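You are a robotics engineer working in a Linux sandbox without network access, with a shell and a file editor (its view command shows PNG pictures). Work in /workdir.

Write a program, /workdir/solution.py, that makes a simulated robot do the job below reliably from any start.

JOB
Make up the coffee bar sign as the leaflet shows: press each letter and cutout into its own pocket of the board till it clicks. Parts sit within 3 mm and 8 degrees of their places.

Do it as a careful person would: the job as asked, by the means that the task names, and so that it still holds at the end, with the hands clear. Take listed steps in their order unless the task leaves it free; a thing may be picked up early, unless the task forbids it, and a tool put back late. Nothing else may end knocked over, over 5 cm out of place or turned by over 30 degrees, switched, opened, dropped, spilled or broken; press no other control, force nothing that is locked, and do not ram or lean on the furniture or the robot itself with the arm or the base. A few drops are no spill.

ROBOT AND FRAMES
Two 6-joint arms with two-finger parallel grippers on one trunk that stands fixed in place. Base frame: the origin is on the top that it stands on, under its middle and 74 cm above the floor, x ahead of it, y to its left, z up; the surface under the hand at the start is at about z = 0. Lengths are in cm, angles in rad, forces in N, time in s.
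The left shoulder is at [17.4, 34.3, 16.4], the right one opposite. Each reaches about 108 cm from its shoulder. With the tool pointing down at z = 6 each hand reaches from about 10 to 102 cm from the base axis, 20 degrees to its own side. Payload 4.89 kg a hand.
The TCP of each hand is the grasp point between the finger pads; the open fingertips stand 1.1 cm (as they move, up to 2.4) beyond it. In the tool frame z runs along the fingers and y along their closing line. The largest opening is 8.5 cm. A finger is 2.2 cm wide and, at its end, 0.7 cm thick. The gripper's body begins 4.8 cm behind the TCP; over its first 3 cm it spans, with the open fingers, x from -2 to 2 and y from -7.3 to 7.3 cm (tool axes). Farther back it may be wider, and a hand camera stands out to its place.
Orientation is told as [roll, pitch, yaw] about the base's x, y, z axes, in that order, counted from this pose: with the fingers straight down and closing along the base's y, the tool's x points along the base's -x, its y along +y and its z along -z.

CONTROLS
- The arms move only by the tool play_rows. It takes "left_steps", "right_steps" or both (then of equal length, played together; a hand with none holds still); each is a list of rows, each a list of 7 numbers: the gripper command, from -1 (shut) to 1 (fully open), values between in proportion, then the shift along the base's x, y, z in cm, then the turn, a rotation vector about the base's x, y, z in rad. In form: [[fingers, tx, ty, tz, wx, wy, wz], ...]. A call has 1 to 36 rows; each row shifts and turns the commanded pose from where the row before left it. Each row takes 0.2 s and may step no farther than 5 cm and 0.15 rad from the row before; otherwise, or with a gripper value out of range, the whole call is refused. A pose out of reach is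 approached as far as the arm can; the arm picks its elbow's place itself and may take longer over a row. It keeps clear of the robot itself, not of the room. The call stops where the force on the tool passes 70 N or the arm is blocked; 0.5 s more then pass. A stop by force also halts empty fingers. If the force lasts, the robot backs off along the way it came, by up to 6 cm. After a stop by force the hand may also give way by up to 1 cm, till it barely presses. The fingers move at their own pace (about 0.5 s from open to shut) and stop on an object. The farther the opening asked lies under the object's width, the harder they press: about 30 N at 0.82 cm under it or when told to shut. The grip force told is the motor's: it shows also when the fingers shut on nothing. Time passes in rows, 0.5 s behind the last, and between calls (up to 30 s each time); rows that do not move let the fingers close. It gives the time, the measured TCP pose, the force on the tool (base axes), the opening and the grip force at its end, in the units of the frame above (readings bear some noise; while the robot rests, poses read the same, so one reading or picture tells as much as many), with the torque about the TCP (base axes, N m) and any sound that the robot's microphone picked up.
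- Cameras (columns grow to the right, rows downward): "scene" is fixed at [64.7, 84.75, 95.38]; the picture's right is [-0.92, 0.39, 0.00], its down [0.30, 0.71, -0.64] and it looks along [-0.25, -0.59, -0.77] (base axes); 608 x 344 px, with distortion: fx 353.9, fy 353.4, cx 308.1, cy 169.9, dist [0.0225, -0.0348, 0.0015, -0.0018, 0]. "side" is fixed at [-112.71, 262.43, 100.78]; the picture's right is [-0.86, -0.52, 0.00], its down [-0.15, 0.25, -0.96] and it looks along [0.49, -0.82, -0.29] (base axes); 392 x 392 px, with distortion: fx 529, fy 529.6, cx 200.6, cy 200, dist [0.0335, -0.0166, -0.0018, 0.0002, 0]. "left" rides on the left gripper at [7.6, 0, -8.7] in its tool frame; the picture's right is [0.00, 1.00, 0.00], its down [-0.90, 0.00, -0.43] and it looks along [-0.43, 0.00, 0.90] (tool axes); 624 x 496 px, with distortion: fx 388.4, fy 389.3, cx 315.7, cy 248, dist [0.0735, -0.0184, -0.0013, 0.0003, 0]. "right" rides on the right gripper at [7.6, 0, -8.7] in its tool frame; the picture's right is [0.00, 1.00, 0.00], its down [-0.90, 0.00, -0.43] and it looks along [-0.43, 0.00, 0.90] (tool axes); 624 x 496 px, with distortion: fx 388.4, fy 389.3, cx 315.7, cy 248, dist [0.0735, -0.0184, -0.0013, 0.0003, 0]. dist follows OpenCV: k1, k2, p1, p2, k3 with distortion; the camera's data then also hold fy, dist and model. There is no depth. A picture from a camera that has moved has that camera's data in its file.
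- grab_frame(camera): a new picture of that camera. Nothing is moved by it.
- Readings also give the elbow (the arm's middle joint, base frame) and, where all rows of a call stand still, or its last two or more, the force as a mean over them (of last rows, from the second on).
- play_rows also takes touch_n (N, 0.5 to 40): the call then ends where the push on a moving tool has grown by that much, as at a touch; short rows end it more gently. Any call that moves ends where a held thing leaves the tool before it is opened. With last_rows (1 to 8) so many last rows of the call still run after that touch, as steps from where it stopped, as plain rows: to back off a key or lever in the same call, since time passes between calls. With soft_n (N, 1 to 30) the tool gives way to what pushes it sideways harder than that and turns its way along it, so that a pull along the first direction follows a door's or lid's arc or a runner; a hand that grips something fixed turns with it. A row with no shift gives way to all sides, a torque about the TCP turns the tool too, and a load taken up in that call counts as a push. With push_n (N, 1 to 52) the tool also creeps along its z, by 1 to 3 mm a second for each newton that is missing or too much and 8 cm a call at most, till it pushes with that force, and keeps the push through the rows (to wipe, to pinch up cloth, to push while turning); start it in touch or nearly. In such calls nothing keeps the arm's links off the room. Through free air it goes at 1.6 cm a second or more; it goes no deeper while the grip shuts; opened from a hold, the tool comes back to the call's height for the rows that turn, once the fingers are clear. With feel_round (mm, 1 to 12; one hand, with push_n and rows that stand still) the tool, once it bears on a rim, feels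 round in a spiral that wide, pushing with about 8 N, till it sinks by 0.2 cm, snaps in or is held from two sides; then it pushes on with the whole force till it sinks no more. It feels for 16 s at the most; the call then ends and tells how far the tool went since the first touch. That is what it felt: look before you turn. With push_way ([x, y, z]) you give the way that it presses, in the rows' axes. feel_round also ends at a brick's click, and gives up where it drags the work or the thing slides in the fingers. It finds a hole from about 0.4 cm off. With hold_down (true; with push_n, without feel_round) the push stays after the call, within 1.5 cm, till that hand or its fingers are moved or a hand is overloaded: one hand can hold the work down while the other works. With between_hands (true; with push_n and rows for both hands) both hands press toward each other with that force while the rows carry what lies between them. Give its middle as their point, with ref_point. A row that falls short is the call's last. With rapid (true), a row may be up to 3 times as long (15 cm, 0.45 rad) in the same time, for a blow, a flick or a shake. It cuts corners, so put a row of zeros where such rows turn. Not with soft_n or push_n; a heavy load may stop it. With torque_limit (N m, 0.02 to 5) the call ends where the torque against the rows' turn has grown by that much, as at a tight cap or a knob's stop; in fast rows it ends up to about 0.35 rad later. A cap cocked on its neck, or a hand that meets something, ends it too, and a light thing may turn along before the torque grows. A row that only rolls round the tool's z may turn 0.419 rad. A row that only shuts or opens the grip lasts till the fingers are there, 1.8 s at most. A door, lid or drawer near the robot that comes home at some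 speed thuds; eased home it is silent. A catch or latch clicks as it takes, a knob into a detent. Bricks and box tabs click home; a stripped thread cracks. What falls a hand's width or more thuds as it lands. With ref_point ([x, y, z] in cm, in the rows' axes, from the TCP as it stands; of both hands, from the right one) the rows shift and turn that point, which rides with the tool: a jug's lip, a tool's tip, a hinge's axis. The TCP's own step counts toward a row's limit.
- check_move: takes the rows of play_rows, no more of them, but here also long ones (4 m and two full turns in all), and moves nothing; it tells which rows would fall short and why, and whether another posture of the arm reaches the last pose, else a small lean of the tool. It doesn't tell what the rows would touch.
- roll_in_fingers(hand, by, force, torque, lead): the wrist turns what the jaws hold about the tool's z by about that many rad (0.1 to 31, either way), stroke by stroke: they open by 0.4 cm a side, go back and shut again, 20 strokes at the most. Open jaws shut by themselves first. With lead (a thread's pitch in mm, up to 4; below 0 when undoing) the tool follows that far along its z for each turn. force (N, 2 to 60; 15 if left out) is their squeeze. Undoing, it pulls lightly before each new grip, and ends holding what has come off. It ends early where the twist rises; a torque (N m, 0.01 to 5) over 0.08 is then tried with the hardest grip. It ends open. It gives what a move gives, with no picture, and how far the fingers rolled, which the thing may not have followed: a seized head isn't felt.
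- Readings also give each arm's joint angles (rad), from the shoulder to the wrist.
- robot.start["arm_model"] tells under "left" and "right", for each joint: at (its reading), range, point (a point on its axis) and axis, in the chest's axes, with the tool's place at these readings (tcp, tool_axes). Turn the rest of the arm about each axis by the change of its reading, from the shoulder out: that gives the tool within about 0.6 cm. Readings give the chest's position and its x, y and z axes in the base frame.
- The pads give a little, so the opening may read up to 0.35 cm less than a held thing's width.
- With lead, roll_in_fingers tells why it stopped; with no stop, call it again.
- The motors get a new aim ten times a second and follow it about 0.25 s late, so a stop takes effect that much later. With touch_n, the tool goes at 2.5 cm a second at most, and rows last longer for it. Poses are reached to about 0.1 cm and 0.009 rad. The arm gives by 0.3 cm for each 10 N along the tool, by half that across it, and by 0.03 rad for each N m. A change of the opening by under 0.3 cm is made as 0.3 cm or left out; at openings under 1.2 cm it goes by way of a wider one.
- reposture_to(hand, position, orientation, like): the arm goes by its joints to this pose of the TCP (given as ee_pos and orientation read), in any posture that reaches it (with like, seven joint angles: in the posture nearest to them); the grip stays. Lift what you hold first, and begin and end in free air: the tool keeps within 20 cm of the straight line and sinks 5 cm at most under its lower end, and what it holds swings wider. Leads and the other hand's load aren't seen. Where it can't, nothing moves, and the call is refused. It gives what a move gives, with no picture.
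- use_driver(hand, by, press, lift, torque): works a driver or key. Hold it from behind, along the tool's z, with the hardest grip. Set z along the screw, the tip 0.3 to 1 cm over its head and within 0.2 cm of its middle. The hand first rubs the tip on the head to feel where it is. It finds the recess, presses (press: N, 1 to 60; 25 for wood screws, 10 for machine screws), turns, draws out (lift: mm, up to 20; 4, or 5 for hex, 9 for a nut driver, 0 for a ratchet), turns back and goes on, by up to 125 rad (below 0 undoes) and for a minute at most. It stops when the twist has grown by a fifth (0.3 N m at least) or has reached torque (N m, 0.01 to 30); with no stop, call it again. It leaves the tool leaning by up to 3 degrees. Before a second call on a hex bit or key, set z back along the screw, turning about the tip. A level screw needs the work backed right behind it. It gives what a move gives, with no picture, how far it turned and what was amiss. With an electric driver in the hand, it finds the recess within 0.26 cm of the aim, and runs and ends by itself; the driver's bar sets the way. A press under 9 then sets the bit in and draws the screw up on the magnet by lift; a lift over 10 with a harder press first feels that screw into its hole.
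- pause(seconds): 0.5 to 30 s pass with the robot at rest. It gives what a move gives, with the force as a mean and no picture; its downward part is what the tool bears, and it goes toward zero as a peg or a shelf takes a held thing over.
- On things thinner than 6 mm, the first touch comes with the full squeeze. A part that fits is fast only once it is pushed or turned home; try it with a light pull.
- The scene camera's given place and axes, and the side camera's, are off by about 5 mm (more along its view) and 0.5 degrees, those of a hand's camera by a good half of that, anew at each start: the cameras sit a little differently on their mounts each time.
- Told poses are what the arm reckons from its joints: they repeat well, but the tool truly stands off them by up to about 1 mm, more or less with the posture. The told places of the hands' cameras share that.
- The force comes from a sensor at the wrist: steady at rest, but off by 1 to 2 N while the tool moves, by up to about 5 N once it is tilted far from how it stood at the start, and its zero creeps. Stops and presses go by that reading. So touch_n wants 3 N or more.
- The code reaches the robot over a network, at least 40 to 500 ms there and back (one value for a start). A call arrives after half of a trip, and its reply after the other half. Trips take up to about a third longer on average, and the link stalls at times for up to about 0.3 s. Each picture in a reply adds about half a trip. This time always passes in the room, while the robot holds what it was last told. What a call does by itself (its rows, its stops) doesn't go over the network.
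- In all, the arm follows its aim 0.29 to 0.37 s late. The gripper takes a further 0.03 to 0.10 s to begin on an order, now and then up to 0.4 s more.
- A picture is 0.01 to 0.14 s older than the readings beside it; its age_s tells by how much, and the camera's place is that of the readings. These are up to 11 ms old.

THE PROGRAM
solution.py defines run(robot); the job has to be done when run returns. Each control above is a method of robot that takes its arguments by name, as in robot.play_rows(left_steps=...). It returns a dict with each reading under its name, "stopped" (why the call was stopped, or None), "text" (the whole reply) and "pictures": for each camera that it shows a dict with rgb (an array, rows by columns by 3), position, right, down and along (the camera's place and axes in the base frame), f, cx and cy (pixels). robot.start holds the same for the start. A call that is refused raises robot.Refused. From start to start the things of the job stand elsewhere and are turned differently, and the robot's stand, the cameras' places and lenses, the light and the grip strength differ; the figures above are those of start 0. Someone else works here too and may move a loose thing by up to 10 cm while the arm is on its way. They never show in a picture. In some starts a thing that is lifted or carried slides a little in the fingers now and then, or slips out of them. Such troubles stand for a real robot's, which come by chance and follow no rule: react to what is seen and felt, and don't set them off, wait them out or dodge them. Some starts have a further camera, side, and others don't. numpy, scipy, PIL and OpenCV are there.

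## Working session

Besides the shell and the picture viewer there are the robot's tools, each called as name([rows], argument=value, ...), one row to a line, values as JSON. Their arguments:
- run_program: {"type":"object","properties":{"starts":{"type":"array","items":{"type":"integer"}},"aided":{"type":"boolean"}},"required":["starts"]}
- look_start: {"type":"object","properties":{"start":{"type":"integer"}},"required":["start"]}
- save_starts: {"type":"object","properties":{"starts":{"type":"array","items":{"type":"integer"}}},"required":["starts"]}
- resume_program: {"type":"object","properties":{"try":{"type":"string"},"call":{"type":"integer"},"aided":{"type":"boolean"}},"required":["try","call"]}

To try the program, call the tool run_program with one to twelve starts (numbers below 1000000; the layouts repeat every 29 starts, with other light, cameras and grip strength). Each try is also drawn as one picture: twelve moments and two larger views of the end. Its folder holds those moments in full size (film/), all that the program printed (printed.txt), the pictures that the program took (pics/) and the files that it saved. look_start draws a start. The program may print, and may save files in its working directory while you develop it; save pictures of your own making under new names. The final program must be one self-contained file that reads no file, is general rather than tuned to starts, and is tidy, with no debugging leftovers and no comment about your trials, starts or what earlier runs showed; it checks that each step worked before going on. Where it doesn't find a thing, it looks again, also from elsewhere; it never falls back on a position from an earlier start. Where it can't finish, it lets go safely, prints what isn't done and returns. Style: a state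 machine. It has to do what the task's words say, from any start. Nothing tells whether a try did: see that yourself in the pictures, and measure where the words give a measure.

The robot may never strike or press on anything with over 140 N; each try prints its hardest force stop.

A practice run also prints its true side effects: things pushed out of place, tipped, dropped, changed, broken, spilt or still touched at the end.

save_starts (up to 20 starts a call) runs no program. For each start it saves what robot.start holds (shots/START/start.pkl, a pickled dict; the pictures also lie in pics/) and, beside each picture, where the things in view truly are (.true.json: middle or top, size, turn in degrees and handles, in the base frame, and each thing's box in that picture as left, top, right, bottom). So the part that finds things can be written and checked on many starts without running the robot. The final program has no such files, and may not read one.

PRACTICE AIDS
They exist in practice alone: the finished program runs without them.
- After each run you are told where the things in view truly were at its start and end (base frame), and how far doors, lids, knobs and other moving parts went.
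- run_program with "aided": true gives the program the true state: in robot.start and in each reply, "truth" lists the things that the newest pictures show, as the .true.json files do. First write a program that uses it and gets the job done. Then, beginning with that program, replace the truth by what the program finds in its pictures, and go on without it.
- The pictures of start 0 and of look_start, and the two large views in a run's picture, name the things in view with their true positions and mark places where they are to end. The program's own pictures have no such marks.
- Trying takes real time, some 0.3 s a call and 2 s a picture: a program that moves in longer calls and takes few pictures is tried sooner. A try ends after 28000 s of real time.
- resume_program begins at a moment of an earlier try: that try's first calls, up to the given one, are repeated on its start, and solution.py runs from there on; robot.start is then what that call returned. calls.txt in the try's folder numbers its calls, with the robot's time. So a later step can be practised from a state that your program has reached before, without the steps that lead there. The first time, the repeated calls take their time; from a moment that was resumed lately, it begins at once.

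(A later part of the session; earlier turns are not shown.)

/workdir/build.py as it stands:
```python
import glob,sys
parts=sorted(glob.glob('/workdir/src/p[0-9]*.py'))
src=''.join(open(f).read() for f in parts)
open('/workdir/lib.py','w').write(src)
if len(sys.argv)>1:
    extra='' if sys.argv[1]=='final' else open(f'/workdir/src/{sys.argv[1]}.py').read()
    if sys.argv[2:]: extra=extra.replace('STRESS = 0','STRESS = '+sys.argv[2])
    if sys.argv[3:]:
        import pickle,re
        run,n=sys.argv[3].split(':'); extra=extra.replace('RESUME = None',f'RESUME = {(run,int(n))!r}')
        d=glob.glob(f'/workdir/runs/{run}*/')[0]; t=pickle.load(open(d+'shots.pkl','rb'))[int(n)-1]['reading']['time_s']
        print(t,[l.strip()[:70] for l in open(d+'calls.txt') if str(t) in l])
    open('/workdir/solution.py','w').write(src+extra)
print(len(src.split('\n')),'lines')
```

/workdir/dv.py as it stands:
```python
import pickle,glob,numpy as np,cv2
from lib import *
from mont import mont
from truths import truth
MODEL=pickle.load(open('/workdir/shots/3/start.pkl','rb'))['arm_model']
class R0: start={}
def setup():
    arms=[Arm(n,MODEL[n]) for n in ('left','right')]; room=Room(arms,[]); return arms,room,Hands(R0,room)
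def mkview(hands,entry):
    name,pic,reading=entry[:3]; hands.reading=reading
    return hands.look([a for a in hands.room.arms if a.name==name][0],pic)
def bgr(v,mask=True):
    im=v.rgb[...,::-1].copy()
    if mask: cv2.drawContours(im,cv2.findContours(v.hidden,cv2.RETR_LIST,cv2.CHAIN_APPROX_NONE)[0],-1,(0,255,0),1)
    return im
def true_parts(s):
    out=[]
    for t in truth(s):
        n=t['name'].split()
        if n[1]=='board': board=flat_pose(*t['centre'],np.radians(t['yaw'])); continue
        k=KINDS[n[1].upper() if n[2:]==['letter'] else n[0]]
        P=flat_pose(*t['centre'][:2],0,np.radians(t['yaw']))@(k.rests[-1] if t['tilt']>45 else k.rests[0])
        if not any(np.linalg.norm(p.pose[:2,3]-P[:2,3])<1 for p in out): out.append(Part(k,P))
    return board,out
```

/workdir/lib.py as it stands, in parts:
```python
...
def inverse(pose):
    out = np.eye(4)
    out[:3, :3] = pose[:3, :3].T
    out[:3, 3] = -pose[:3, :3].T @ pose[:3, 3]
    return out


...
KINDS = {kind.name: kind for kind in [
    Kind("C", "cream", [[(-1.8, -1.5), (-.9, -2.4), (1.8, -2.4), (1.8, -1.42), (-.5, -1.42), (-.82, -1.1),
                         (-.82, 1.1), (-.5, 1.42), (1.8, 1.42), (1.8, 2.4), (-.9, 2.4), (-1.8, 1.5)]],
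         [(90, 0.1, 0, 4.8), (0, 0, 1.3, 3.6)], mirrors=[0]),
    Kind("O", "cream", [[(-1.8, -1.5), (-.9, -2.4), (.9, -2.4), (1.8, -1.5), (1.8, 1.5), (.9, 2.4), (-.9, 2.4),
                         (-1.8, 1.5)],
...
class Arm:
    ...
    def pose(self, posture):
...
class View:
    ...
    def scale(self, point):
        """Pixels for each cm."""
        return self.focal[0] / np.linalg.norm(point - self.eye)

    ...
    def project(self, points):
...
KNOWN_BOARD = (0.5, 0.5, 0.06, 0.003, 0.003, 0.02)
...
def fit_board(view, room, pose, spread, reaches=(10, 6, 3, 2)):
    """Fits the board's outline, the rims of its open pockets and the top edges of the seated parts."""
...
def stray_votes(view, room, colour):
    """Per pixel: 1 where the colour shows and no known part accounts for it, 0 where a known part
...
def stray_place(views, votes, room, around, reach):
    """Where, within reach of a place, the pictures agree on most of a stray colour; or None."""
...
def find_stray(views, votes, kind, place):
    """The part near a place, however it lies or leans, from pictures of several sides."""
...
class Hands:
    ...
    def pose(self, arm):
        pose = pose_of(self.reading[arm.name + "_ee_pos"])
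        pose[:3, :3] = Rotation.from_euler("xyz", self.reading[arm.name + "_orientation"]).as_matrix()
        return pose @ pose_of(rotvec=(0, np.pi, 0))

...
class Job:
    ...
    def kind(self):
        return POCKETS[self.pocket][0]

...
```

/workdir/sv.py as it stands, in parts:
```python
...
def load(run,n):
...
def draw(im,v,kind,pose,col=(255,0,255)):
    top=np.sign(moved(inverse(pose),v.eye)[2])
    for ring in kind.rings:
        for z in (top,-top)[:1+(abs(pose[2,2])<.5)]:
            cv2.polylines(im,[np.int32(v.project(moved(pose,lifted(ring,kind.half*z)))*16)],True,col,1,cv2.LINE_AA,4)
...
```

```bash
cd /workdir && python build.py dev_log 0.4
```

```text
2189 lines
```

run_program(starts=[207,208,209,210])

```text
start 207: the program ran to its end; ended at 1453 s after 979 calls; force stops 0; side effects: none; picture: runs/032_start207/film.png
truly, at the start (base frame, cm): sign board middle [35.0, 0.1, 0.9], turned -89.0 degrees; cream c letter middle [25.9, 30.6, 1.0], turned 160.0 degrees; cream o letter middle [44.4, -29.0, 1.0], turned 30.0 degrees; cream f letter middle [36.7, -47.6, 1.0], turned -105.0 degrees; cream f letter middle [14.6, 26.0, 1.0], turned 136.0 degrees; cream e letter middle [44.7, 32.3, 1.0], turned -155.0 degrees; cream e letter middle [36.1, 21.7, 1.0], turned -160.0 degrees; yellow b letter middle [29.1, -22.6, 1.0], turned -101.0 degrees; yellow a letter middle [36.6, -27.3, 1.0], turned 161.0 degrees; yellow r letter middle [21.1, -43.3, 1.0], turned -112.0 degrees; cup cutout middle [20.2, 48.6, 1.0], turned 74.0 degrees; saucer cutout middle [24.7, 22.3, 0.6], turned 89.0 degrees; steam cutout middle [17.0, -30.0, 1.0], turned -166.0 degrees; steam cutout middle [43.7, -19.5, 1.0], turned -171.0 degrees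; steam cutout middle [50.9, -0.8, 1.0], turned 103.0 degrees; bean cutout middle [15.5, 2.4, 1.0], turned -91.0 degrees
truly, at the end (base frame, cm): sign board middle [35.2, 0.1, 0.9], turned -89.0 degrees; cream c letter middle [42.2, 11.7, 2.3], turned -89.0 degrees; cream o letter middle [42.3, 7.1, 2.3], turned 91.0 degrees; cream f letter middle [42.3, 2.5, 2.3], turned -90.0 degrees; cream f letter middle [42.4, -2.1, 2.3], turned -89.0 degrees; cream e letter middle [42.5, -11.3, 2.3], turned -89.0 degrees; cream e letter middle [42.5, -6.7, 2.3], turned -89.0 degrees; yellow b letter middle [34.9, 11.7, 2.7], turned -87.0 degrees; yellow a letter middle [34.7, 7.0, 2.3], turned -89.0 degrees; yellow r letter middle [34.7, 2.4, 2.3], turned -89.0 degrees; cup cutout middle [29.5, -8.8, 2.3], turned -90.0 degrees; saucer cutout middle [26.2, -8.2, 2.3], turned -89.0 degrees; steam cutout middle [35.3, -10.8, 2.3], turned -89.0 degrees; steam cutout middle [35.2, -5.4, 2.3], turned -89.0 degrees; steam cutout middle [35.3, -8.1, 2.3], turned 91.0 degrees; bean cutout middle [27.7, 10.0, 2.3], turned -90.0 degrees
t=90 #14 O: the part slipped from the fingers
t=350 #48 B: the part slipped from the fingers
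t=455 #70 B: the part was not found
t=553 #92 B: the part was not found
t=655 #114 B: the part was not found
t=726 #124 R: the part slipped from the fingers
t=900 #146 cup: the part slipped from the fingers
t=1012 #159 steam: the part slipped from the fingers
t=1207 #187 bean: the part slipped from the fingers
t=1277 #197 bean: the part could not be made out
t=1299 #203 bean: the part could not be made out
t=1322 #209 bean: the part could not be made out
t=1345 #215 bean: the part could not be made out
t=1369 #221 bean: the part could not be made out
t=1392 #227 bean: the part could not be made out
t=1416 #233 bean: the part could not be made out
t=1440 #239 bean: the part could not be made out
Not done: the B of pocket 7; the part was not found.
Not done: the bean of pocket 16; the part could not be made out.
14 of 16 parts are seated.
robot time 1452.5 pictures 241 cpu 164

start 208: the program ran to its end; ended at 3059 s after 2163 calls; force stops 0; side effects: none; picture: runs/032_start208/film.png
truly, at the start (base frame, cm): sign board middle [38.9, 1.7, 0.9], turned -91.0 degrees; cream c letter middle [16.8, 32.8, 1.0], turned 50.0 degrees; cream o letter middle [45.0, -23.8, 1.0], turned -14.0 degrees; cream f letter middle [36.3, -34.3, 1.0], turned 120.0 degrees; cream f letter middle [37.1, 22.7, 1.0], turned -19.0 degrees; cream e letter middle [30.9, 52.7, 1.0], turned -1.0 degrees; yellow b letter middle [22.9, -22.8, 1.0], turned 89.0 degrees; yellow a letter middle [20.1, -13.5, 1.0], turned -85.0 degrees; yellow r letter middle [47.0, -34.3, 1.0], turned 102.0 degrees; cup cutout middle [44.8, 42.6, 1.0], turned -7.0 degrees; saucer cutout middle [11.7, 0.9, 0.6], turned 130.0 degrees; steam cutout middle [35.9, -20.1, 1.0], turned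 113.0 degrees; steam cutout middle [29.6, -43.6, 1.0], turned 31.0 degrees; steam cutout middle [34.4, 38.2, 1.0], turned -79.0 degrees; bean cutout middle [24.2, 39.3, 1.0], turned 53.0 degrees; bean cutout middle [14.2, -29.0, 1.0], turned -21.0 degrees
truly, at the end (base frame, cm): sign board middle [39.1, 1.7, 0.9], turned -91.0 degrees; cream c letter middle [46.4, 13.1, 2.3], turned -91.0 degrees; cream o letter middle [46.4, 8.5, 2.3], turned 89.0 degrees; cream f letter middle [46.3, -0.7, 2.3], turned -90.0 degrees; cream f letter middle [46.3, 3.9, 2.3], turned -91.0 degrees; cream e letter middle [46.3, -5.3, 2.3], turned -91.0 degrees; cream e letter middle [46.2, -9.9, 2.3], turned -90.0 degrees; yellow b letter middle [38.8, 13.2, 2.3], turned -91.0 degrees; yellow a letter middle [38.8, 8.6, 2.3], turned -91.0 degrees; yellow r letter middle [38.7, 4.0, 2.3], turned -90.0 degrees; cup cutout middle [33.2, -7.1, 2.3], turned -91.0 degrees; saucer cutout middle [29.9, -6.5, 2.3], turned -91.0 degrees; steam cutout middle [39.1, -3.8, 2.3], turned 90.0 degrees; steam cutout middle [39.0, -6.5, 2.3], turned 90.0 degrees; steam cutout middle [35.7, -3.6, 2.8], turned -149.0 degrees; bean cutout middle [31.9, 11.7, 2.3], turned 89.0 degrees
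t=52 #10 C: the part slipped from the fingers
t=133 #22 F: the part slipped from the fingers
t=269 #41 E: the part slipped from the fingers
t=412 #61 A: the part slipped from the fingers
t=573 #84 cup: the part slipped from the fingers
t=718 #105 steam: the part slipped from the fingers
t=781 #114 steam: the part slipped from the fingers
t=2596 #119 steam: the part slipped from the fingers
t=2658 #127 steam: the part slipped from the fingers
t=2751 #149 steam: the part was not found
t=2844 #171 steam: the part was not found
t=2871 #174 bean: the part slipped from the fingers
t=2994 #189 bean: the part slipped from the fingers
Not done: the steam of pocket 14; the part was not found.
15 of 16 parts are seated.
robot time 3058.8 pictures 199 cpu 1276

start 209: the program ran to its end; ended at 1095 s after 646 calls; force stops 0; side effects: none; picture: runs/032_start209/film.png
truly, at the start (base frame, cm): sign board middle [36.7, -12.0, 0.9], turned -87.0 degrees; cream c letter middle [36.9, 28.2, 1.0], turned -135.0 degrees; cream o letter middle [46.0, -53.0, 1.0], turned -9.0 degrees; cream f letter middle [21.3, -40.8, 1.0], turned 6.0 degrees; cream f letter middle [47.3, 24.3, 1.0], turned -93.0 degrees; cream e letter middle [34.0, 17.2, 1.0], turned 0.0 degrees; cream e letter middle [18.5, 33.6, 1.0], turned 58.0 degrees; yellow b letter middle [24.8, -55.0, 1.0], turned -138.0 degrees; yellow a letter middle [17.5, -17.8, 1.0], turned 171.0 degrees; yellow r letter middle [40.2, -33.6, 1.0], turned 104.0 degrees; cup cutout middle [56.9, 20.7, 1.0], turned -127.0 degrees; saucer cutout middle [27.8, 12.6, 0.6], turned 67.0 degrees; steam cutout middle [53.1, -48.2, 1.0], turned -169.0 degrees; steam cutout middle [51.7, -15.1, 1.0], turned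 -166.0 degrees; steam cutout middle [19.2, -1.5, 1.0], turned -17.0 degrees; bean cutout middle [51.5, 12.2, 1.0], turned -24.0 degrees
truly, at the end (base frame, cm): sign board middle [36.8, -12.1, 0.9], turned -87.0 degrees; cream c letter middle [43.5, -0.2, 2.3], turned -87.0 degrees; cream o letter middle [43.7, -4.8, 2.3], turned 93.0 degrees; cream f letter middle [44.1, -14.0, 2.3], turned -87.0 degrees; cream f letter middle [43.9, -9.4, 2.3], turned -87.0 degrees; cream e letter middle [44.4, -18.6, 2.3], turned -87.0 degrees; cream e letter middle [44.6, -23.2, 2.3], turned -86.0 degrees; yellow b letter middle [35.9, -0.6, 2.3], turned -87.0 degrees; yellow a letter middle [36.1, -5.2, 2.3], turned -87.0 degrees; yellow r letter middle [36.3, -9.8, 2.3], turned -87.0 degrees; cup cutout middle [31.5, -21.2, 2.3], turned -87.0 degrees; saucer cutout middle [28.2, -20.7, 2.3], turned -87.0 degrees; steam cutout middle [37.2, -20.3, 2.3], turned -86.0 degrees; steam cutout middle [37.1, -17.6, 2.3], turned -87.0 degrees; steam cutout middle [37.4, -23.0, 2.3], turned -87.0 degrees; bean cutout middle [29.1, -2.5, 2.3], turned -86.0 degrees
t=296 #41 E: the part slipped from the fingers
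t=376 #53 B: the part slipped from the fingers
t=492 #65 A: the part slipped from the fingers
t=647 #84 saucer: the part slipped from the fingers
t=742 #96 cup: the part slipped from the fingers
t=866 #111 steam: the part slipped from the fingers
16 of 16 parts are seated.
robot time 1094.6 pictures 141 cpu 79

start 210: the program ran to its end; ended at 817 s after 553 calls; force stops 0; side effects: none; picture: runs/032_start210/film.png
truly, at the start (base frame, cm): sign board middle [36.0, 4.1, 0.9], turned -88.0 degrees; cream c letter middle [33.6, 25.9, 1.0], turned 108.0 degrees; cream o letter middle [23.1, -16.2, 1.0], turned -76.0 degrees; cream f letter middle [31.0, -34.4, 1.0], turned -118.0 degrees; cream f letter middle [18.6, 22.1, 1.0], turned 118.0 degrees; cream e letter middle [26.8, 27.5, 1.0], turned -10.0 degrees; cream e letter middle [11.4, 29.0, 1.0], turned 156.0 degrees; yellow b letter middle [44.6, -32.4, 1.0], turned -99.0 degrees; yellow a letter middle [14.5, -3.5, 1.0], turned -87.0 degrees; yellow r letter middle [5.3, -21.8, 1.0], turned -89.0 degrees; cup cutout middle [38.2, 49.8, 1.0], turned 174.0 degrees; saucer cutout middle [28.8, 50.5, 0.6], turned 124.0 degrees; steam cutout middle [19.3, 2.5, 1.0], turned 40.0 degrees; steam cutout middle [18.9, -22.3, 1.0], turned 111.0 degrees; steam cutout middle [14.0, 8.2, 1.0], turned -43.0 degrees; bean cutout middle [32.0, 34.8, 1.0], turned -117.0 degrees
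truly, at the end (base frame, cm): sign board middle [36.1, 4.1, 0.9], turned -88.0 degrees; cream c letter middle [42.9, 15.9, 2.3], turned -88.0 degrees; cream o letter middle [43.0, 11.3, 2.3], turned -88.0 degrees; cream f letter middle [43.2, 6.7, 2.3], turned -88.0 degrees; cream f letter middle [43.4, 2.1, 2.3], turned -88.0 degrees; cream e letter middle [43.6, -2.5, 2.3], turned -87.0 degrees; cream e letter middle [43.8, -7.1, 2.3], turned -88.0 degrees; yellow b letter middle [35.3, 15.6, 2.3], turned -88.0 degrees; yellow a letter middle [35.5, 11.0, 2.3], turned -88.0 degrees; yellow r letter middle [35.6, 6.4, 2.3], turned -88.0 degrees; cup cutout middle [30.7, -4.9, 2.3], turned -88.0 degrees; saucer cutout middle [22.7, -4.9, 0.6], turned -88.0 degrees; steam cutout middle [36.3, -1.4, 2.3], turned 92.0 degrees; steam cutout middle [36.6, -6.8, 2.3], turned 93.0 degrees; steam cutout middle [36.4, -4.1, 2.3], turned -88.0 degrees; bean cutout middle [28.4, 13.8, 2.3], turned -86.0 degrees
t=344 #54 A: the part slipped from the fingers
t=516 #76 saucer: the part slipped from the fingers
t=518 #77 saucer: no hand can bring the part to its pocket
t=520 #78 saucer: no hand can bring the part to its pocket
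t=522 #79 saucer: no hand can bring the part to its pocket
t=524 #80 saucer: no hand can bring the part to its pocket
t=526 #81 saucer: no hand can bring the part to its pocket
t=528 #82 saucer: no hand can bring the part to its pocket
t=530 #83 saucer: no hand can bring the part to its pocket
t=532 #84 saucer: no hand can bring the part to its pocket
t=553 #87 cup: the part slipped from the fingers
Not done: the saucer of pocket 10; no hand can bring the part to its pocket.
15 of 16 parts are seated.
robot time 817.2 pictures 127 cpu 56
```

```bash
cd /workdir && cat lg.sh; ./lg.sh 032_start207 47 58 190 | grep -v "^   play" | head -60
```

```text
#!/bin/bash
# lg.sh run from-look to-look
awk -v a="look #$2 " -v b="look #$3 " 'index($0,a){p=1} index($0,b){p=0} p' /workdir/runs/$1*/log.txt | sed 's/stopped in row/STOP/; s/ (\(left\|right\) hand)//; s/the force on the tool changed.*/touch/; s/cpu=[0-9]*//; s/, /,/g' | cut -c1-${4:-170}
   look #47 left
      near fit [0.003,0.084,-0.079,-0.004,0.001,-0.008] 0.87 125
   look #48 left
      near fit [-0.017,0.009,-0.023,0.0,0.001,-0.005] 0.84 104
carry [6 B] 
STRESS drop [0.69,-0.19,0.0] [0.23,-1.27]
lost_hold [6 B] 
!!! SETBACK B the part slipped from the fingers
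choose [6 B] 
approach [6 B] 
locate [6 B] 
   look #49 left
      fit_board [0.074,-0.048,0.0,-0.0,0.0,0.0] 0.88 439
      note_parts steam:0.80@[50.8,-0.7] bean:0.71@[15.4,2.4]
      stray_place [34.67,13.36,2.6]
   look #50 left
      fit_board [0.033,-0.011,-0.007,-0.001,0.0,-0.001] 0.86 256
   look #51 left
      fit_board [0.11,-0.074,-0.038,0.001,-0.001,-0.0] 0.89 648
   look #52 left
      fit_board [0.066,-0.104,-0.031,-0.001,-0.001,0.0] 0.85 461
   look #53 left
      fit_board [0.071,-0.11,-0.001,0.001,0.001,0.0] 0.86 609
      stray_place [34.37,12.46,2.6]
      find_stray q=0.24 [34.61,12.15,3.45] tilt 150 yaw -80 table=False seat=False true []
approach [6 B] 
search [6 B] 
   look #54 left
      note_parts steam:0.83@[51.0,-0.8] steam:0.80@[43.7,-19.5] bean:0.77@[15.6,2.4] bean:0.72@[54.5,-32.0] saucer:0.70@[24.7,22.3]z[0.0,1.0,-0.0,0.6]
   look #55 left
      note_parts saucer:0.77@[24.8,22.4]z[0.0,1.0,-0.0,0.6]
   look #56 right
      note_parts steam:0.84@[17.1,-30.1] bean:0.81@[54.4,-32.3] R:0.82@[21.0,-43.4] A:0.73@[36.6,-27.5]
   look #57 right
      note_parts bean:0.81@[15.6,2.2] saucer:0.94@[24.9,22.0]z[0.0,1.0,-0.0,0.6]
```

```bash
cd /workdir && ./lg.sh 032_start207 186 204 190 | grep -v "^   play" | head -70; cat sv.py
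```

```text
   look #186 left
      near fit [0.054,-0.002,-0.023,-0.001,0.0,0.013] 0.73 38
   look #187 left
      near fit [0.012,0.041,-0.01,-0.0,-0.001,0.009] 0.66 30
carry [15 bean] 
STRESS drop [-0.64,3.42,0.0] [0.28,0.08]
lost_hold [15 bean] 
!!! SETBACK bean the part slipped from the fingers
choose [15 bean] 
approach [15 bean] 
locate [15 bean] 
   look #188 left
      fit_board [0.014,0.051,-0.04,-0.0,-0.0,-0.001] 0.88 578
      note_parts 
      stray_place [26.57,4.73,2.6]
   look #189 left
      fit_board [0.009,0.038,-0.033,-0.0,-0.001,-0.002] 0.88 620
   look #190 left
      fit_board [-0.085,0.014,0.013,-0.0,-0.001,-0.002] 0.83 224
   look #191 left
      fit_board [-0.034,0.036,0.004,0.001,-0.001,-0.001] 0.89 379
   look #192 left
      fit_board [-0.022,0.067,-0.029,-0.0,-0.0,-0.001] 0.85 355
      stray_place [26.27,5.43,2.6]
      find_stray q=0.62 [26.11,5.24,3.04] tilt 90 yaw 142 table=False seat=False true []
approach [15 bean] 
take [15 bean]  w=1.9 op=3.3 pocket=None tilt=0
lift_stray [15 bean] 
carry [15 bean] 
set_down [15 bean] 
approach [15 bean] 
look_below [15 bean] 
   look #193 right
      note_parts bean:0.89@[15.3,2.9]z[0.4,-0.9,0.0,1.2]
approach [15 bean] 
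look_below [15 bean] 
   look #194 right
      note_parts bean:0.85@[15.2,2.9]z[0.4,-0.9,0.0,1.2]
approach [15 bean] 
look_below [15 bean] 
   look #195 right
      note_parts bean:0.91@[15.2,3.0]z[0.4,-0.9,0.0,1.2]
approach [15 bean] 
look_below [15 bean] 
   look #196 right
      note_parts bean:0.84@[15.2,2.9]z[0.4,-0.9,0.0,1.2]
approach [15 bean] 
look_below [15 bean] 
   look #197 right
      note_parts bean:0.90@[15.3,2.9]z[0.4,-0.9,0.0,1.2]
approach [15 bean] 
!!! SETBACK bean the part could not be made out
choose [15 bean] 
approach [15 bean] 
locate [15 bean] 
   look #198 right
      fit_board [0.06,-0.144,-0.015,0.0,-0.0,-0.008] 0.86 404
      note_parts bean:0.75@[15.1,2.8]z[0.4,-0.9,0.0,1.2]
approach [15 bean] 
look_below [15 bean] 
   look #199 right
      note_parts bean:0.82@[15.3,2.9]z[0.4,-0.9,0.0,1.2]
approach [15 bean] 
look_below [15 bean] 
   look #200 right
      note_parts bean:0.88@[15.2,2.9]z[0.4,-0.9,0.0,1.2]
approach [15 bean] 
look_below [15 bean] 
   look #201 right
      note_parts bean:0.84@[15.2,2.9]z[0.4,-0.9,0.0,1.2]
from dv import *
import sys
_c={}
def shots(run):
    if run not in _c: _c[run]=pickle.load(open(glob.glob(f'/workdir/runs/{run}*/shots.pkl')[0],'rb'))
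    return _c[run]
def load(run,n):
    e=shots(run)[n-1]; arms,room,hands=setup(); arm=[a for a in arms if a.name==e['arm']][0]
    room.board,room.leaflet,room.filled,room.fallen=e['board'],e['leaflet'],set(e['filled']),{KINDS[k] for k in e['fallen']}
    room.loose=[Part(KINDS[k],*r) for k,*r in e.get('loose',[])]
    hands.mounts[arm]=e['mount']; hands.whites[arm]=e['white']
    class R: grab_frame=staticmethod(lambda camera: {**e['reading'],'pictures':{camera:{**e['pic'],'rgb':cv2.imdecode(e['pic']['rgb'],1)}}})
    if 'kind' not in e:
        sw={9:10,10:9}; e['pocket']=sw.get(e['pocket'],e['pocket']); e['kind']=1; e['filled']={sw.get(i,i) for i in e['filled']}; room.filled=set(e['filled'])
    hands.robot=R; hands.reading=e['reading']; v=hands.look(arm,e.get('subject',e['part'] if e['state'] in ('take','look_below') else None))
    return e,room,hands,arm,v
def draw(im,v,kind,pose,col=(255,0,255)):
    top=np.sign(moved(inverse(pose),v.eye)[2])
    for ring in kind.rings:
        for z in (top,-top)[:1+(abs(pose[2,2])<.5)]:
            cv2.polylines(im,[np.int32(v.project(moved(pose,lifted(ring,kind.half*z)))*16)],True,col,1,cv2.LINE_AA,4)
def label(im,t): cv2.putText(im,t,(5,18),0,.6,(0,255,255),2); return im
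if __name__=='__main__':
    ims=[]
    for a in sys.argv[1:]:
        if ':' in a: run,a=a.split(':')
        e,room,hands,arm,v=load(run,int(a)); im=bgr(v,False)
        if e['held'] is not None: draw(im,v,POCKETS[e['pocket']][0],hands.pose(arm)@e['held'],(0,255,0))
        else:
            for p in find_parts(v,room): draw(im,v,p.kind,p.pose); print(a,p.kind.name,round(p.quality,2),p.pose[:3,3].round(1),p.pose[2,:3].round(1))
        ims.append(label(im,f"{run[-3:]} #{a} {e['state']}"))
    M=mont(ims,3 if len(ims)!=4 else 2); s=min(1,1500/M.shape[1]); cv2.imwrite('v/see.png',cv2.resize(M,None,fx=s,fy=s,interpolation=cv2.INTER_AREA))
```

```bash
cd /workdir && ./lg.sh 032_start207 193 198 150 | grep -E "play|BARR"; python sv.py 032_start207:50 51 52 53
```

```text
   play r n=1  t=1263.1 at [14.99,4.82,9.76] F=[0.9,-0.9,4.0] op=5.33  
   play r n=3  t=1264.8 at [17.05,3.37,9.71] F=[1.0,-0.1,2.3] op=5.33  
   play r n=1  t=1266.8 at [17.03,3.38,9.7] F=[1.1,0.4,2.2] op=5.33  
   play r n=3  t=1268.4 at [15.19,4.77,9.73] F=[0.8,-0.6,3.1] op=5.33  
   play r n=1  t=1270.0 at [15.18,4.78,9.73] F=[0.7,-0.8,3.0] op=5.33  
   play r n=3  t=1271.8 at [17.11,3.31,9.8] F=[0.8,0.3,2.3] op=5.33  
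   play r n=1  t=1273.5 at [17.1,3.32,9.79] F=[0.5,0.1,2.5] op=5.33  
   play r n=3  t=1275.1 at [15.25,4.84,9.72] F=[0.6,-0.4,2.8] op=5.33  
   play r n=1  t=1276.7 at [15.24,4.84,9.71] F=[0.8,-0.1,2.7] op=5.33  
   play r n=7  t=1279.3 at [14.44,2.03,21.87] F=[-0.1,-0.5,-0.9] op=8.53  
50 saucer 0.67 [24.7 22.5  0.6] [ 0.  1. -0.]
50 cup 0.64 [20.4 48.7  0.9] [0. 0. 1.]
51 steam 0.88 [50.9 -0.8  1. ] [0. 0. 1.]
52 bean 0.73 [15.6  2.5  0.9] [0. 0. 1.]
52 saucer 0.77 [24.7 22.3  0.6] [ 0.  1. -0.]
53 steam 0.62 [51.  -0.9  1. ] [0. 0. 1.]
53 saucer 0.75 [24.6 22.2  0.6] [ 0.  1. -0.]
53 B 0.48 [ 36.5 -27.7   1. ] [0. 0. 1.]
```

View /workdir/v/see.png

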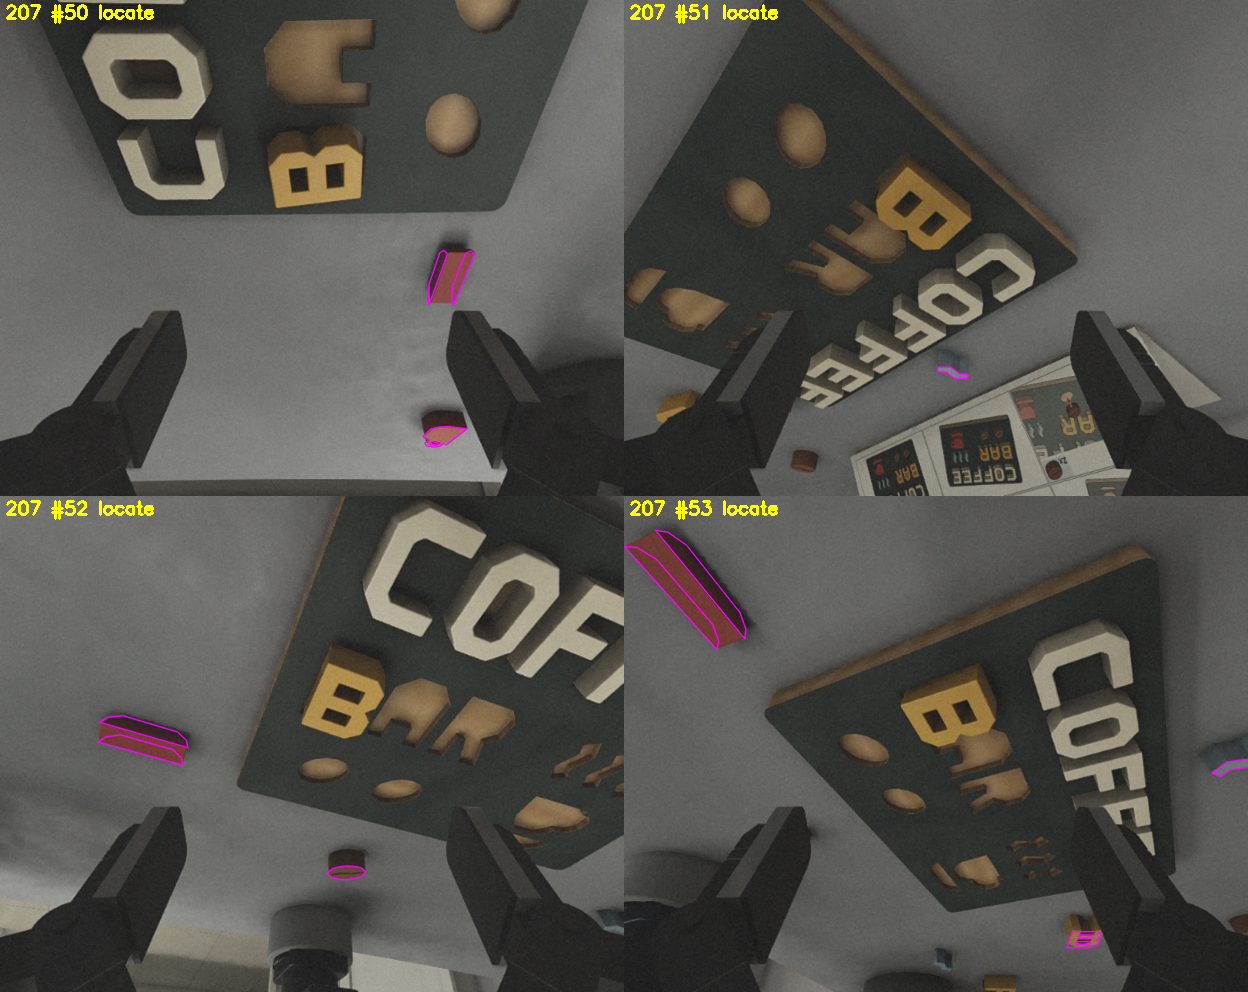

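```bash
cd /workdir && cat > t_vote.py <<'EOF'
from sv import *
def views_of(run,ns):
    out=[]
    for n in ns:
        e,room,hands,arm,v=load(run,n)
        b,share,count=fit_board(v,room,room.board,KNOWN_BOARD)
        if share>.5 and count>60: v.camera=room.board@inverse(b)@v.camera
        out.append(v)
    return e,room,out
if __name__=='__main__':
    run=sys.argv[1]; e,room,views=views_of(run,map(int,sys.argv[2].split(','))); kind=KINDS[e['kind']]
    votes=[stray_votes(v,room,kind.colour) for v in views]
    place=stray_place(views,votes,room,np.array([*map(float,sys.argv[3].split(',')),0]),8); print(place)
    part=find_stray(views,votes,kind,place); print(part.quality,part.pose.round(2))
    top=[];bot=[]
    for v,vo in zip(views,votes):
        u,w=np.int32(v.project(place)); r=int(v.scale(place)*6); im=bgr(v,False); draw(im,v,kind,part.pose)
        cut=lambda I:cv2.resize(cv2.getRectSubPix(I,(2*r,2*r),(float(u),float(w))),(300,300))
        top.append(cut(im)); bot.append(cut(cv2.cvtColor(np.uint8(127+127*vo),cv2.COLOR_GRAY2BGR)))
        m=np.zeros_like(v.hidden); cv2.circle(m,(u,w),int(r/4),1,-1); print(np.percentile(v.tones[m>0][:,:2],[10,50,90],axis=0).round(2).T.tolist())
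    cv2.imwrite('v/see.png',np.vstack([np.hstack(top),np.hstack(bot)]))
EOF
python t_vote.py 032_start207 50,51,52,53 34.7,13.4
```

```text
[34.4 12.5  2.6]
0.25097843044290635 [[-3.000e-02 -9.900e-01  1.600e-01  3.469e+01]
 [-5.600e-01 -1.100e-01 -8.200e-01  1.190e+01]
 [ 8.300e-01 -1.100e-01 -5.500e-01  2.920e+00]
 [ 0.000e+00  0.000e+00  0.000e+00  1.000e+00]]
[[0.09, 0.19, 0.21], [-0.45, -0.42, -0.06]]
[[0.12, 0.23, 0.25], [-0.58, -0.52, -0.13]]
[[0.13, 0.2, 0.21], [-0.54, -0.5, -0.09]]
[[0.15, 0.21, 0.23], [-0.59, -0.49, -0.13]]
```

View /workdir/v/see.png

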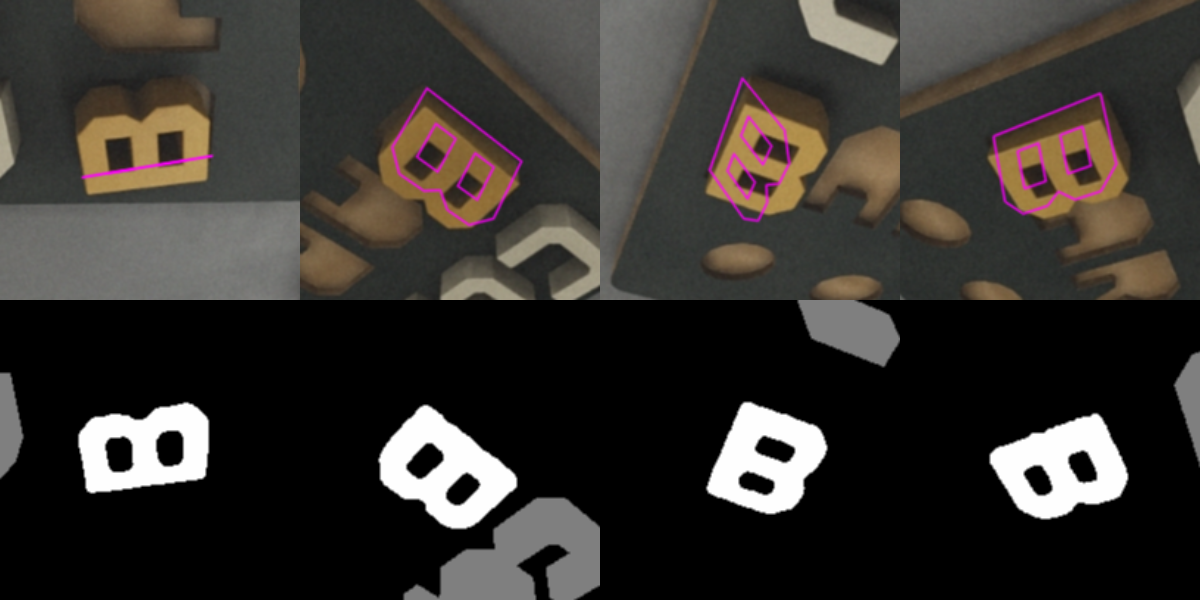

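```bash
cd /workdir && awk '/look #104 /{p=1} /look #134 /{p=0} p' runs/032_start208/log.txt | grep -vE "fit_board|look #" | sed 's/stopped in row/STOP/; s/ (\(left\|right\) hand)//; s/the force on the tool changed.*/touch/; s/, /,/g' | grep -vE "^   play . n=[0-9]+  t" | cut -c1-140 | awk '{k=$1 $2; if (k==last) n++; else n=0; last=k; if (n<2) print}' | head -90
```

```text
      near fit [0.016,-0.013,-0.017,-0.003,-0.001,-0.007] 0.72 45
carry [13 steam] cpu=54
align [13 steam] cpu=54
      fit_held [-0.012,-0.008,-0.0,0.0,-0.006,0.001]
insert [13 steam] cpu=54
   play l n=5 {'touch_n': 6} t=715.0 at [39.04,-9.16,6.01] F=[-0.3,-0.3,-0.3] op=3.64 off [0.022,0.045,1.333,-0.007,-0.001,-0.003]  
   play l n=13 {'touch_n': 4} t=716.3 at [39.08,-9.16,5.46] F=[-0.1,-0.1,0.1] op=2.33 off [0.062,0.045,0.783,-0.007,-0.001,-0.003] STOP 5: t
lost_hold [13 steam] cpu=54
!!! SETBACK steam the part slipped from the fingers
choose [13 steam] cpu=54
approach [13 steam] cpu=54
locate [13 steam] cpu=54
      note_parts 
      stray_place [39.58,-9.96,2.6]
      stray_place [39.48,-9.46,2.6]
      find_stray q=0.58 [39.19,-9.25,2.74] tilt 1 yaw 5 table=False seat=False true []
approach [13 steam] cpu=58
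take [13 steam] cpu=58 w=1.4 op=2.8 pocket=None tilt=0
   play l n=16 {'touch_n': 6} t=748.8 at [39.22,-9.25,5.17] F=[0.5,-0.3,0.0] op=2.81  
lift_stray [13 steam] cpu=58
   play l n=16 {'touch_n': 8} t=753.7 at [39.2,-9.24,6.61] F=[-0.2,-0.5,-0.2] op=1.32  
carry [13 steam] cpu=58
set_down [13 steam] cpu=58
   play l n=23 {'touch_n': 4} t=760.9 at [39.02,-25.4,3.4] F=[-0.2,-0.4,0.3] op=1.32 STOP 21: touch
approach [13 steam] cpu=58
look_below [13 steam] cpu=59
      note_parts steam:0.79@[39.0,-25.3]
approach [13 steam] cpu=59
take [13 steam] cpu=59 w=3.62 op=5.4 pocket=13 tilt=0
   play l n=15 {'touch_n': 6} t=771.8 at [39.0,-25.3,3.25] F=[-0.2,0.0,-0.2] op=5.4  
      near fit [-0.038,-0.041,-0.028,-0.002,0.0,0.004] 0.76 49
      near fit [-0.008,0.018,-0.005,-0.0,-0.001,0.004] 0.63 39
carry [13 steam] cpu=59
align [13 steam] cpu=59
      fit_held [0.009,0.018,0.007,0.001,-0.007,0.005]
insert [13 steam] cpu=59
   play l n=5 {'touch_n': 6} t=779.1 at [39.04,-9.29,6.12] F=[-0.7,-0.2,1.0] op=2.33 off [0.034,-0.035,1.518,-0.0,0.001,0.0] STOP 5: the hel
lost_hold [13 steam] cpu=59
!!! SETBACK steam the part slipped from the fingers
choose [13 steam] cpu=59
approach [13 steam] cpu=59
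locate [13 steam] cpu=59
      note_parts bean:0.66@[14.2,-29.2]
      stray_place [38.94,-9.62,2.6]
      stray_place [39.64,-9.12,2.6]
      find_stray q=0.31 [39.0,-8.91,3.33] tilt 65 yaw 49 table=False seat=False true []
approach [13 steam] cpu=64
   BARRED left [46.05,-25.49,2.89] [-0.78,75.91,2.89,0.36,-0.27,0.62]
approach [13 steam] cpu=64
   BARRED left [45.97,-24.95,2.89] [-0.73,74.51,2.89,0.2,-0.41,1.11]
approach [13 steam] cpu=65
   BARRED left [45.62,-24.53,2.89] [-0.72,73.67,2.89,-0.04,-0.45,1.67]
approach [13 steam] cpu=66
   BARRED left [44.89,-26.43,2.89] [-0.97,78.43,2.89,0.35,0.29,-0.66]
approach [13 steam] cpu=66
   BARRED left [45.11,-24.33,2.89] [-0.75,73.85,2.89,-0.28,-0.36,2.26]
approach [13 steam] cpu=67
   BARRED left [44.38,-26.23,2.89] [-1.01,78.2,2.89,0.18,0.42,-1.15]
approach [13 steam] cpu=68
   BARRED left [44.57,-24.41,2.89] [-0.82,74.94,2.89,-0.43,-0.14,2.84]
approach [13 steam] cpu=68
   BARRED left [44.03,-25.8,2.89] [-1.02,77.69,2.89,-0.06,0.44,-1.72]
approach [13 steam] cpu=69
   BARRED left [43.95,-25.26,2.89] [-0.99,77.05,2.89,-0.3,0.34,-2.31]
approach [13 steam] cpu=70
   BARRED left [44.15,-24.76,2.89] [-0.91,76.17,2.89,-0.43,0.12,-2.89]
approach [13 steam] cpu=71
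   BARRED left [34.05,-25.49,2.89] [-0.89,70.07,2.89,0.33,-0.31,0.73]
approach [13 steam] cpu=72
   BARRED left [33.85,-26.0,2.89] [-0.95,71.56,2.89,0.43,-0.14,0.29]
approach [13 steam] cpu=72
   BARRED left [33.97,-24.95,2.89] [-0.85,68.68,2.89,0.15,-0.43,1.23]
approach [13 steam] cpu=73
   BARRED left [33.43,-26.35,2.89] [-1.03,72.65,2.89,0.45,0.06,-0.12]
approach [13 steam] cpu=74
   BARRED left [33.62,-24.53,2.89] [-0.84,68.03,2.89,-0.1,-0.44,1.8]
approach [13 steam] cpu=74
   BARRED left [32.89,-26.43,2.89] [-1.09,73.13,2.89,0.38,0.24,-0.54]
approach [13 steam] cpu=75
   BARRED left [33.11,-24.33,2.89] [-0.89,68.55,2.89,-0.33,-0.31,2.4]
approach [13 steam] cpu=76
   BARRED left [32.38,-26.23,2.89] [-1.14,73.03,2.89,0.23,0.39,-1.01]
approach [13 steam] cpu=76
   BARRED left [32.57,-24.41,2.89] [-0.97,69.88,2.89,-0.44,-0.08,2.98]
approach [13 steam] cpu=77
   BARRED left [32.03,-25.8,2.89] [-1.16,72.57,2.89,0.0,0.45,-1.56]
approach [13 steam] cpu=78
   BARRED left [31.95,-25.26,2.89] [-1.14,71.96,2.89,-0.24,0.38,-2.16]
approach [13 steam] cpu=79
   BARRED left [32.15,-24.76,2.89] [-1.07,71.14,2.89,-0.41,0.19,-2.74]
```

```bash
cd /workdir && ./lg.sh 032_start210 76 79 190 | head -30; python sv.py 032_start208:115 116 117 118 128 129 130 131 032_start210:77
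```

```text
   look #76 left
      near fit [-0.026,-0.023,-0.002,0.001,0.0,0.005] 0.83 38
carry [9 saucer] 
   play l n=3  t=505.4 at [41.93,31.19,7.91] F=[0.1,-0.1,0.4] op=1.22  
   play l n=27  t=511.7 at [27.44,-4.48,7.89] F=[0.5,0.0,1.0] op=1.22  
   play l n=1  t=512.6 at [27.69,-4.55,7.91] F=[0.5,0.1,1.3] op=1.22  
STRESS drop [0.24,-0.08,0.0] [-0.18,-0.27]
   play l n=3  t=514.0 at [27.09,-5.32,7.89] F=[0.7,-0.1,1.2] op=1.75  
lost_hold [9 saucer] 
   play l n=1  t=515.1 at [27.09,-5.32,7.88] F=[0.8,-0.1,1.1] op=2.39  
   play l n=2  t=516.3 at [27.09,-5.38,10.92] F=[0.6,0.1,0.1] op=2.39  
!!! SETBACK saucer the part slipped from the fingers
choose [9 saucer] 
approach [9 saucer] 
locate [9 saucer] 
   play l n=4  t=517.9 at [27.18,-4.2,21.93] F=[0.3,-0.1,0.3] op=8.51  
   look #77 left
      fit_board [-0.059,-0.051,0.002,-0.001,0.0,-0.007] 0.91 409
      note_parts steam:0.67@[19.3,2.5] steam:0.85@[19.0,-22.4] bean:0.74@[8.8,-14.4] saucer:0.76@[22.7,-5.0]z[-0.0,-1.0,-0.0,0.6]
approach [9 saucer] 
!!! SETBACK saucer no hand can bring the part to its pocket
choose [9 saucer] 
approach [9 saucer] 
locate [9 saucer] 
   play l n=2  t=519.9 at [22.69,-3.85,21.89] F=[0.7,-0.4,0.6] op=8.51  
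   look #78 left
      fit_board [-0.09,-0.098,-0.023,0.0,0.0,-0.009] 0.90 317
      note_parts steam:0.91@[19.3,2.5] steam:0.87@[19.0,-22.4] bean:0.77@[8.7,-14.4] saucer:0.97@[22.7,-5.0]z[-0.0,-1.0,-0.0,0.6]
approach [9 saucer] 
!!! SETBACK saucer no hand can bring the part to its pocket
115 bean 0.67 [ 14.2 -29.3   1. ] [0. 0. 1.]
131 bean 0.52 [ 14.  -29.3   1. ] [0. 0. 1.]
77 steam 0.68 [19.2  2.6  1. ] [0. 0. 1.]
77 steam 0.86 [ 18.7 -22.4   1. ] [0. 0. 1.]
77 bean 0.74 [  8.6 -14.2   1. ] [0. 0. 1.]
77 saucer 0.76 [22.6 -4.9  0.6] [-0. -1. -0.]
```

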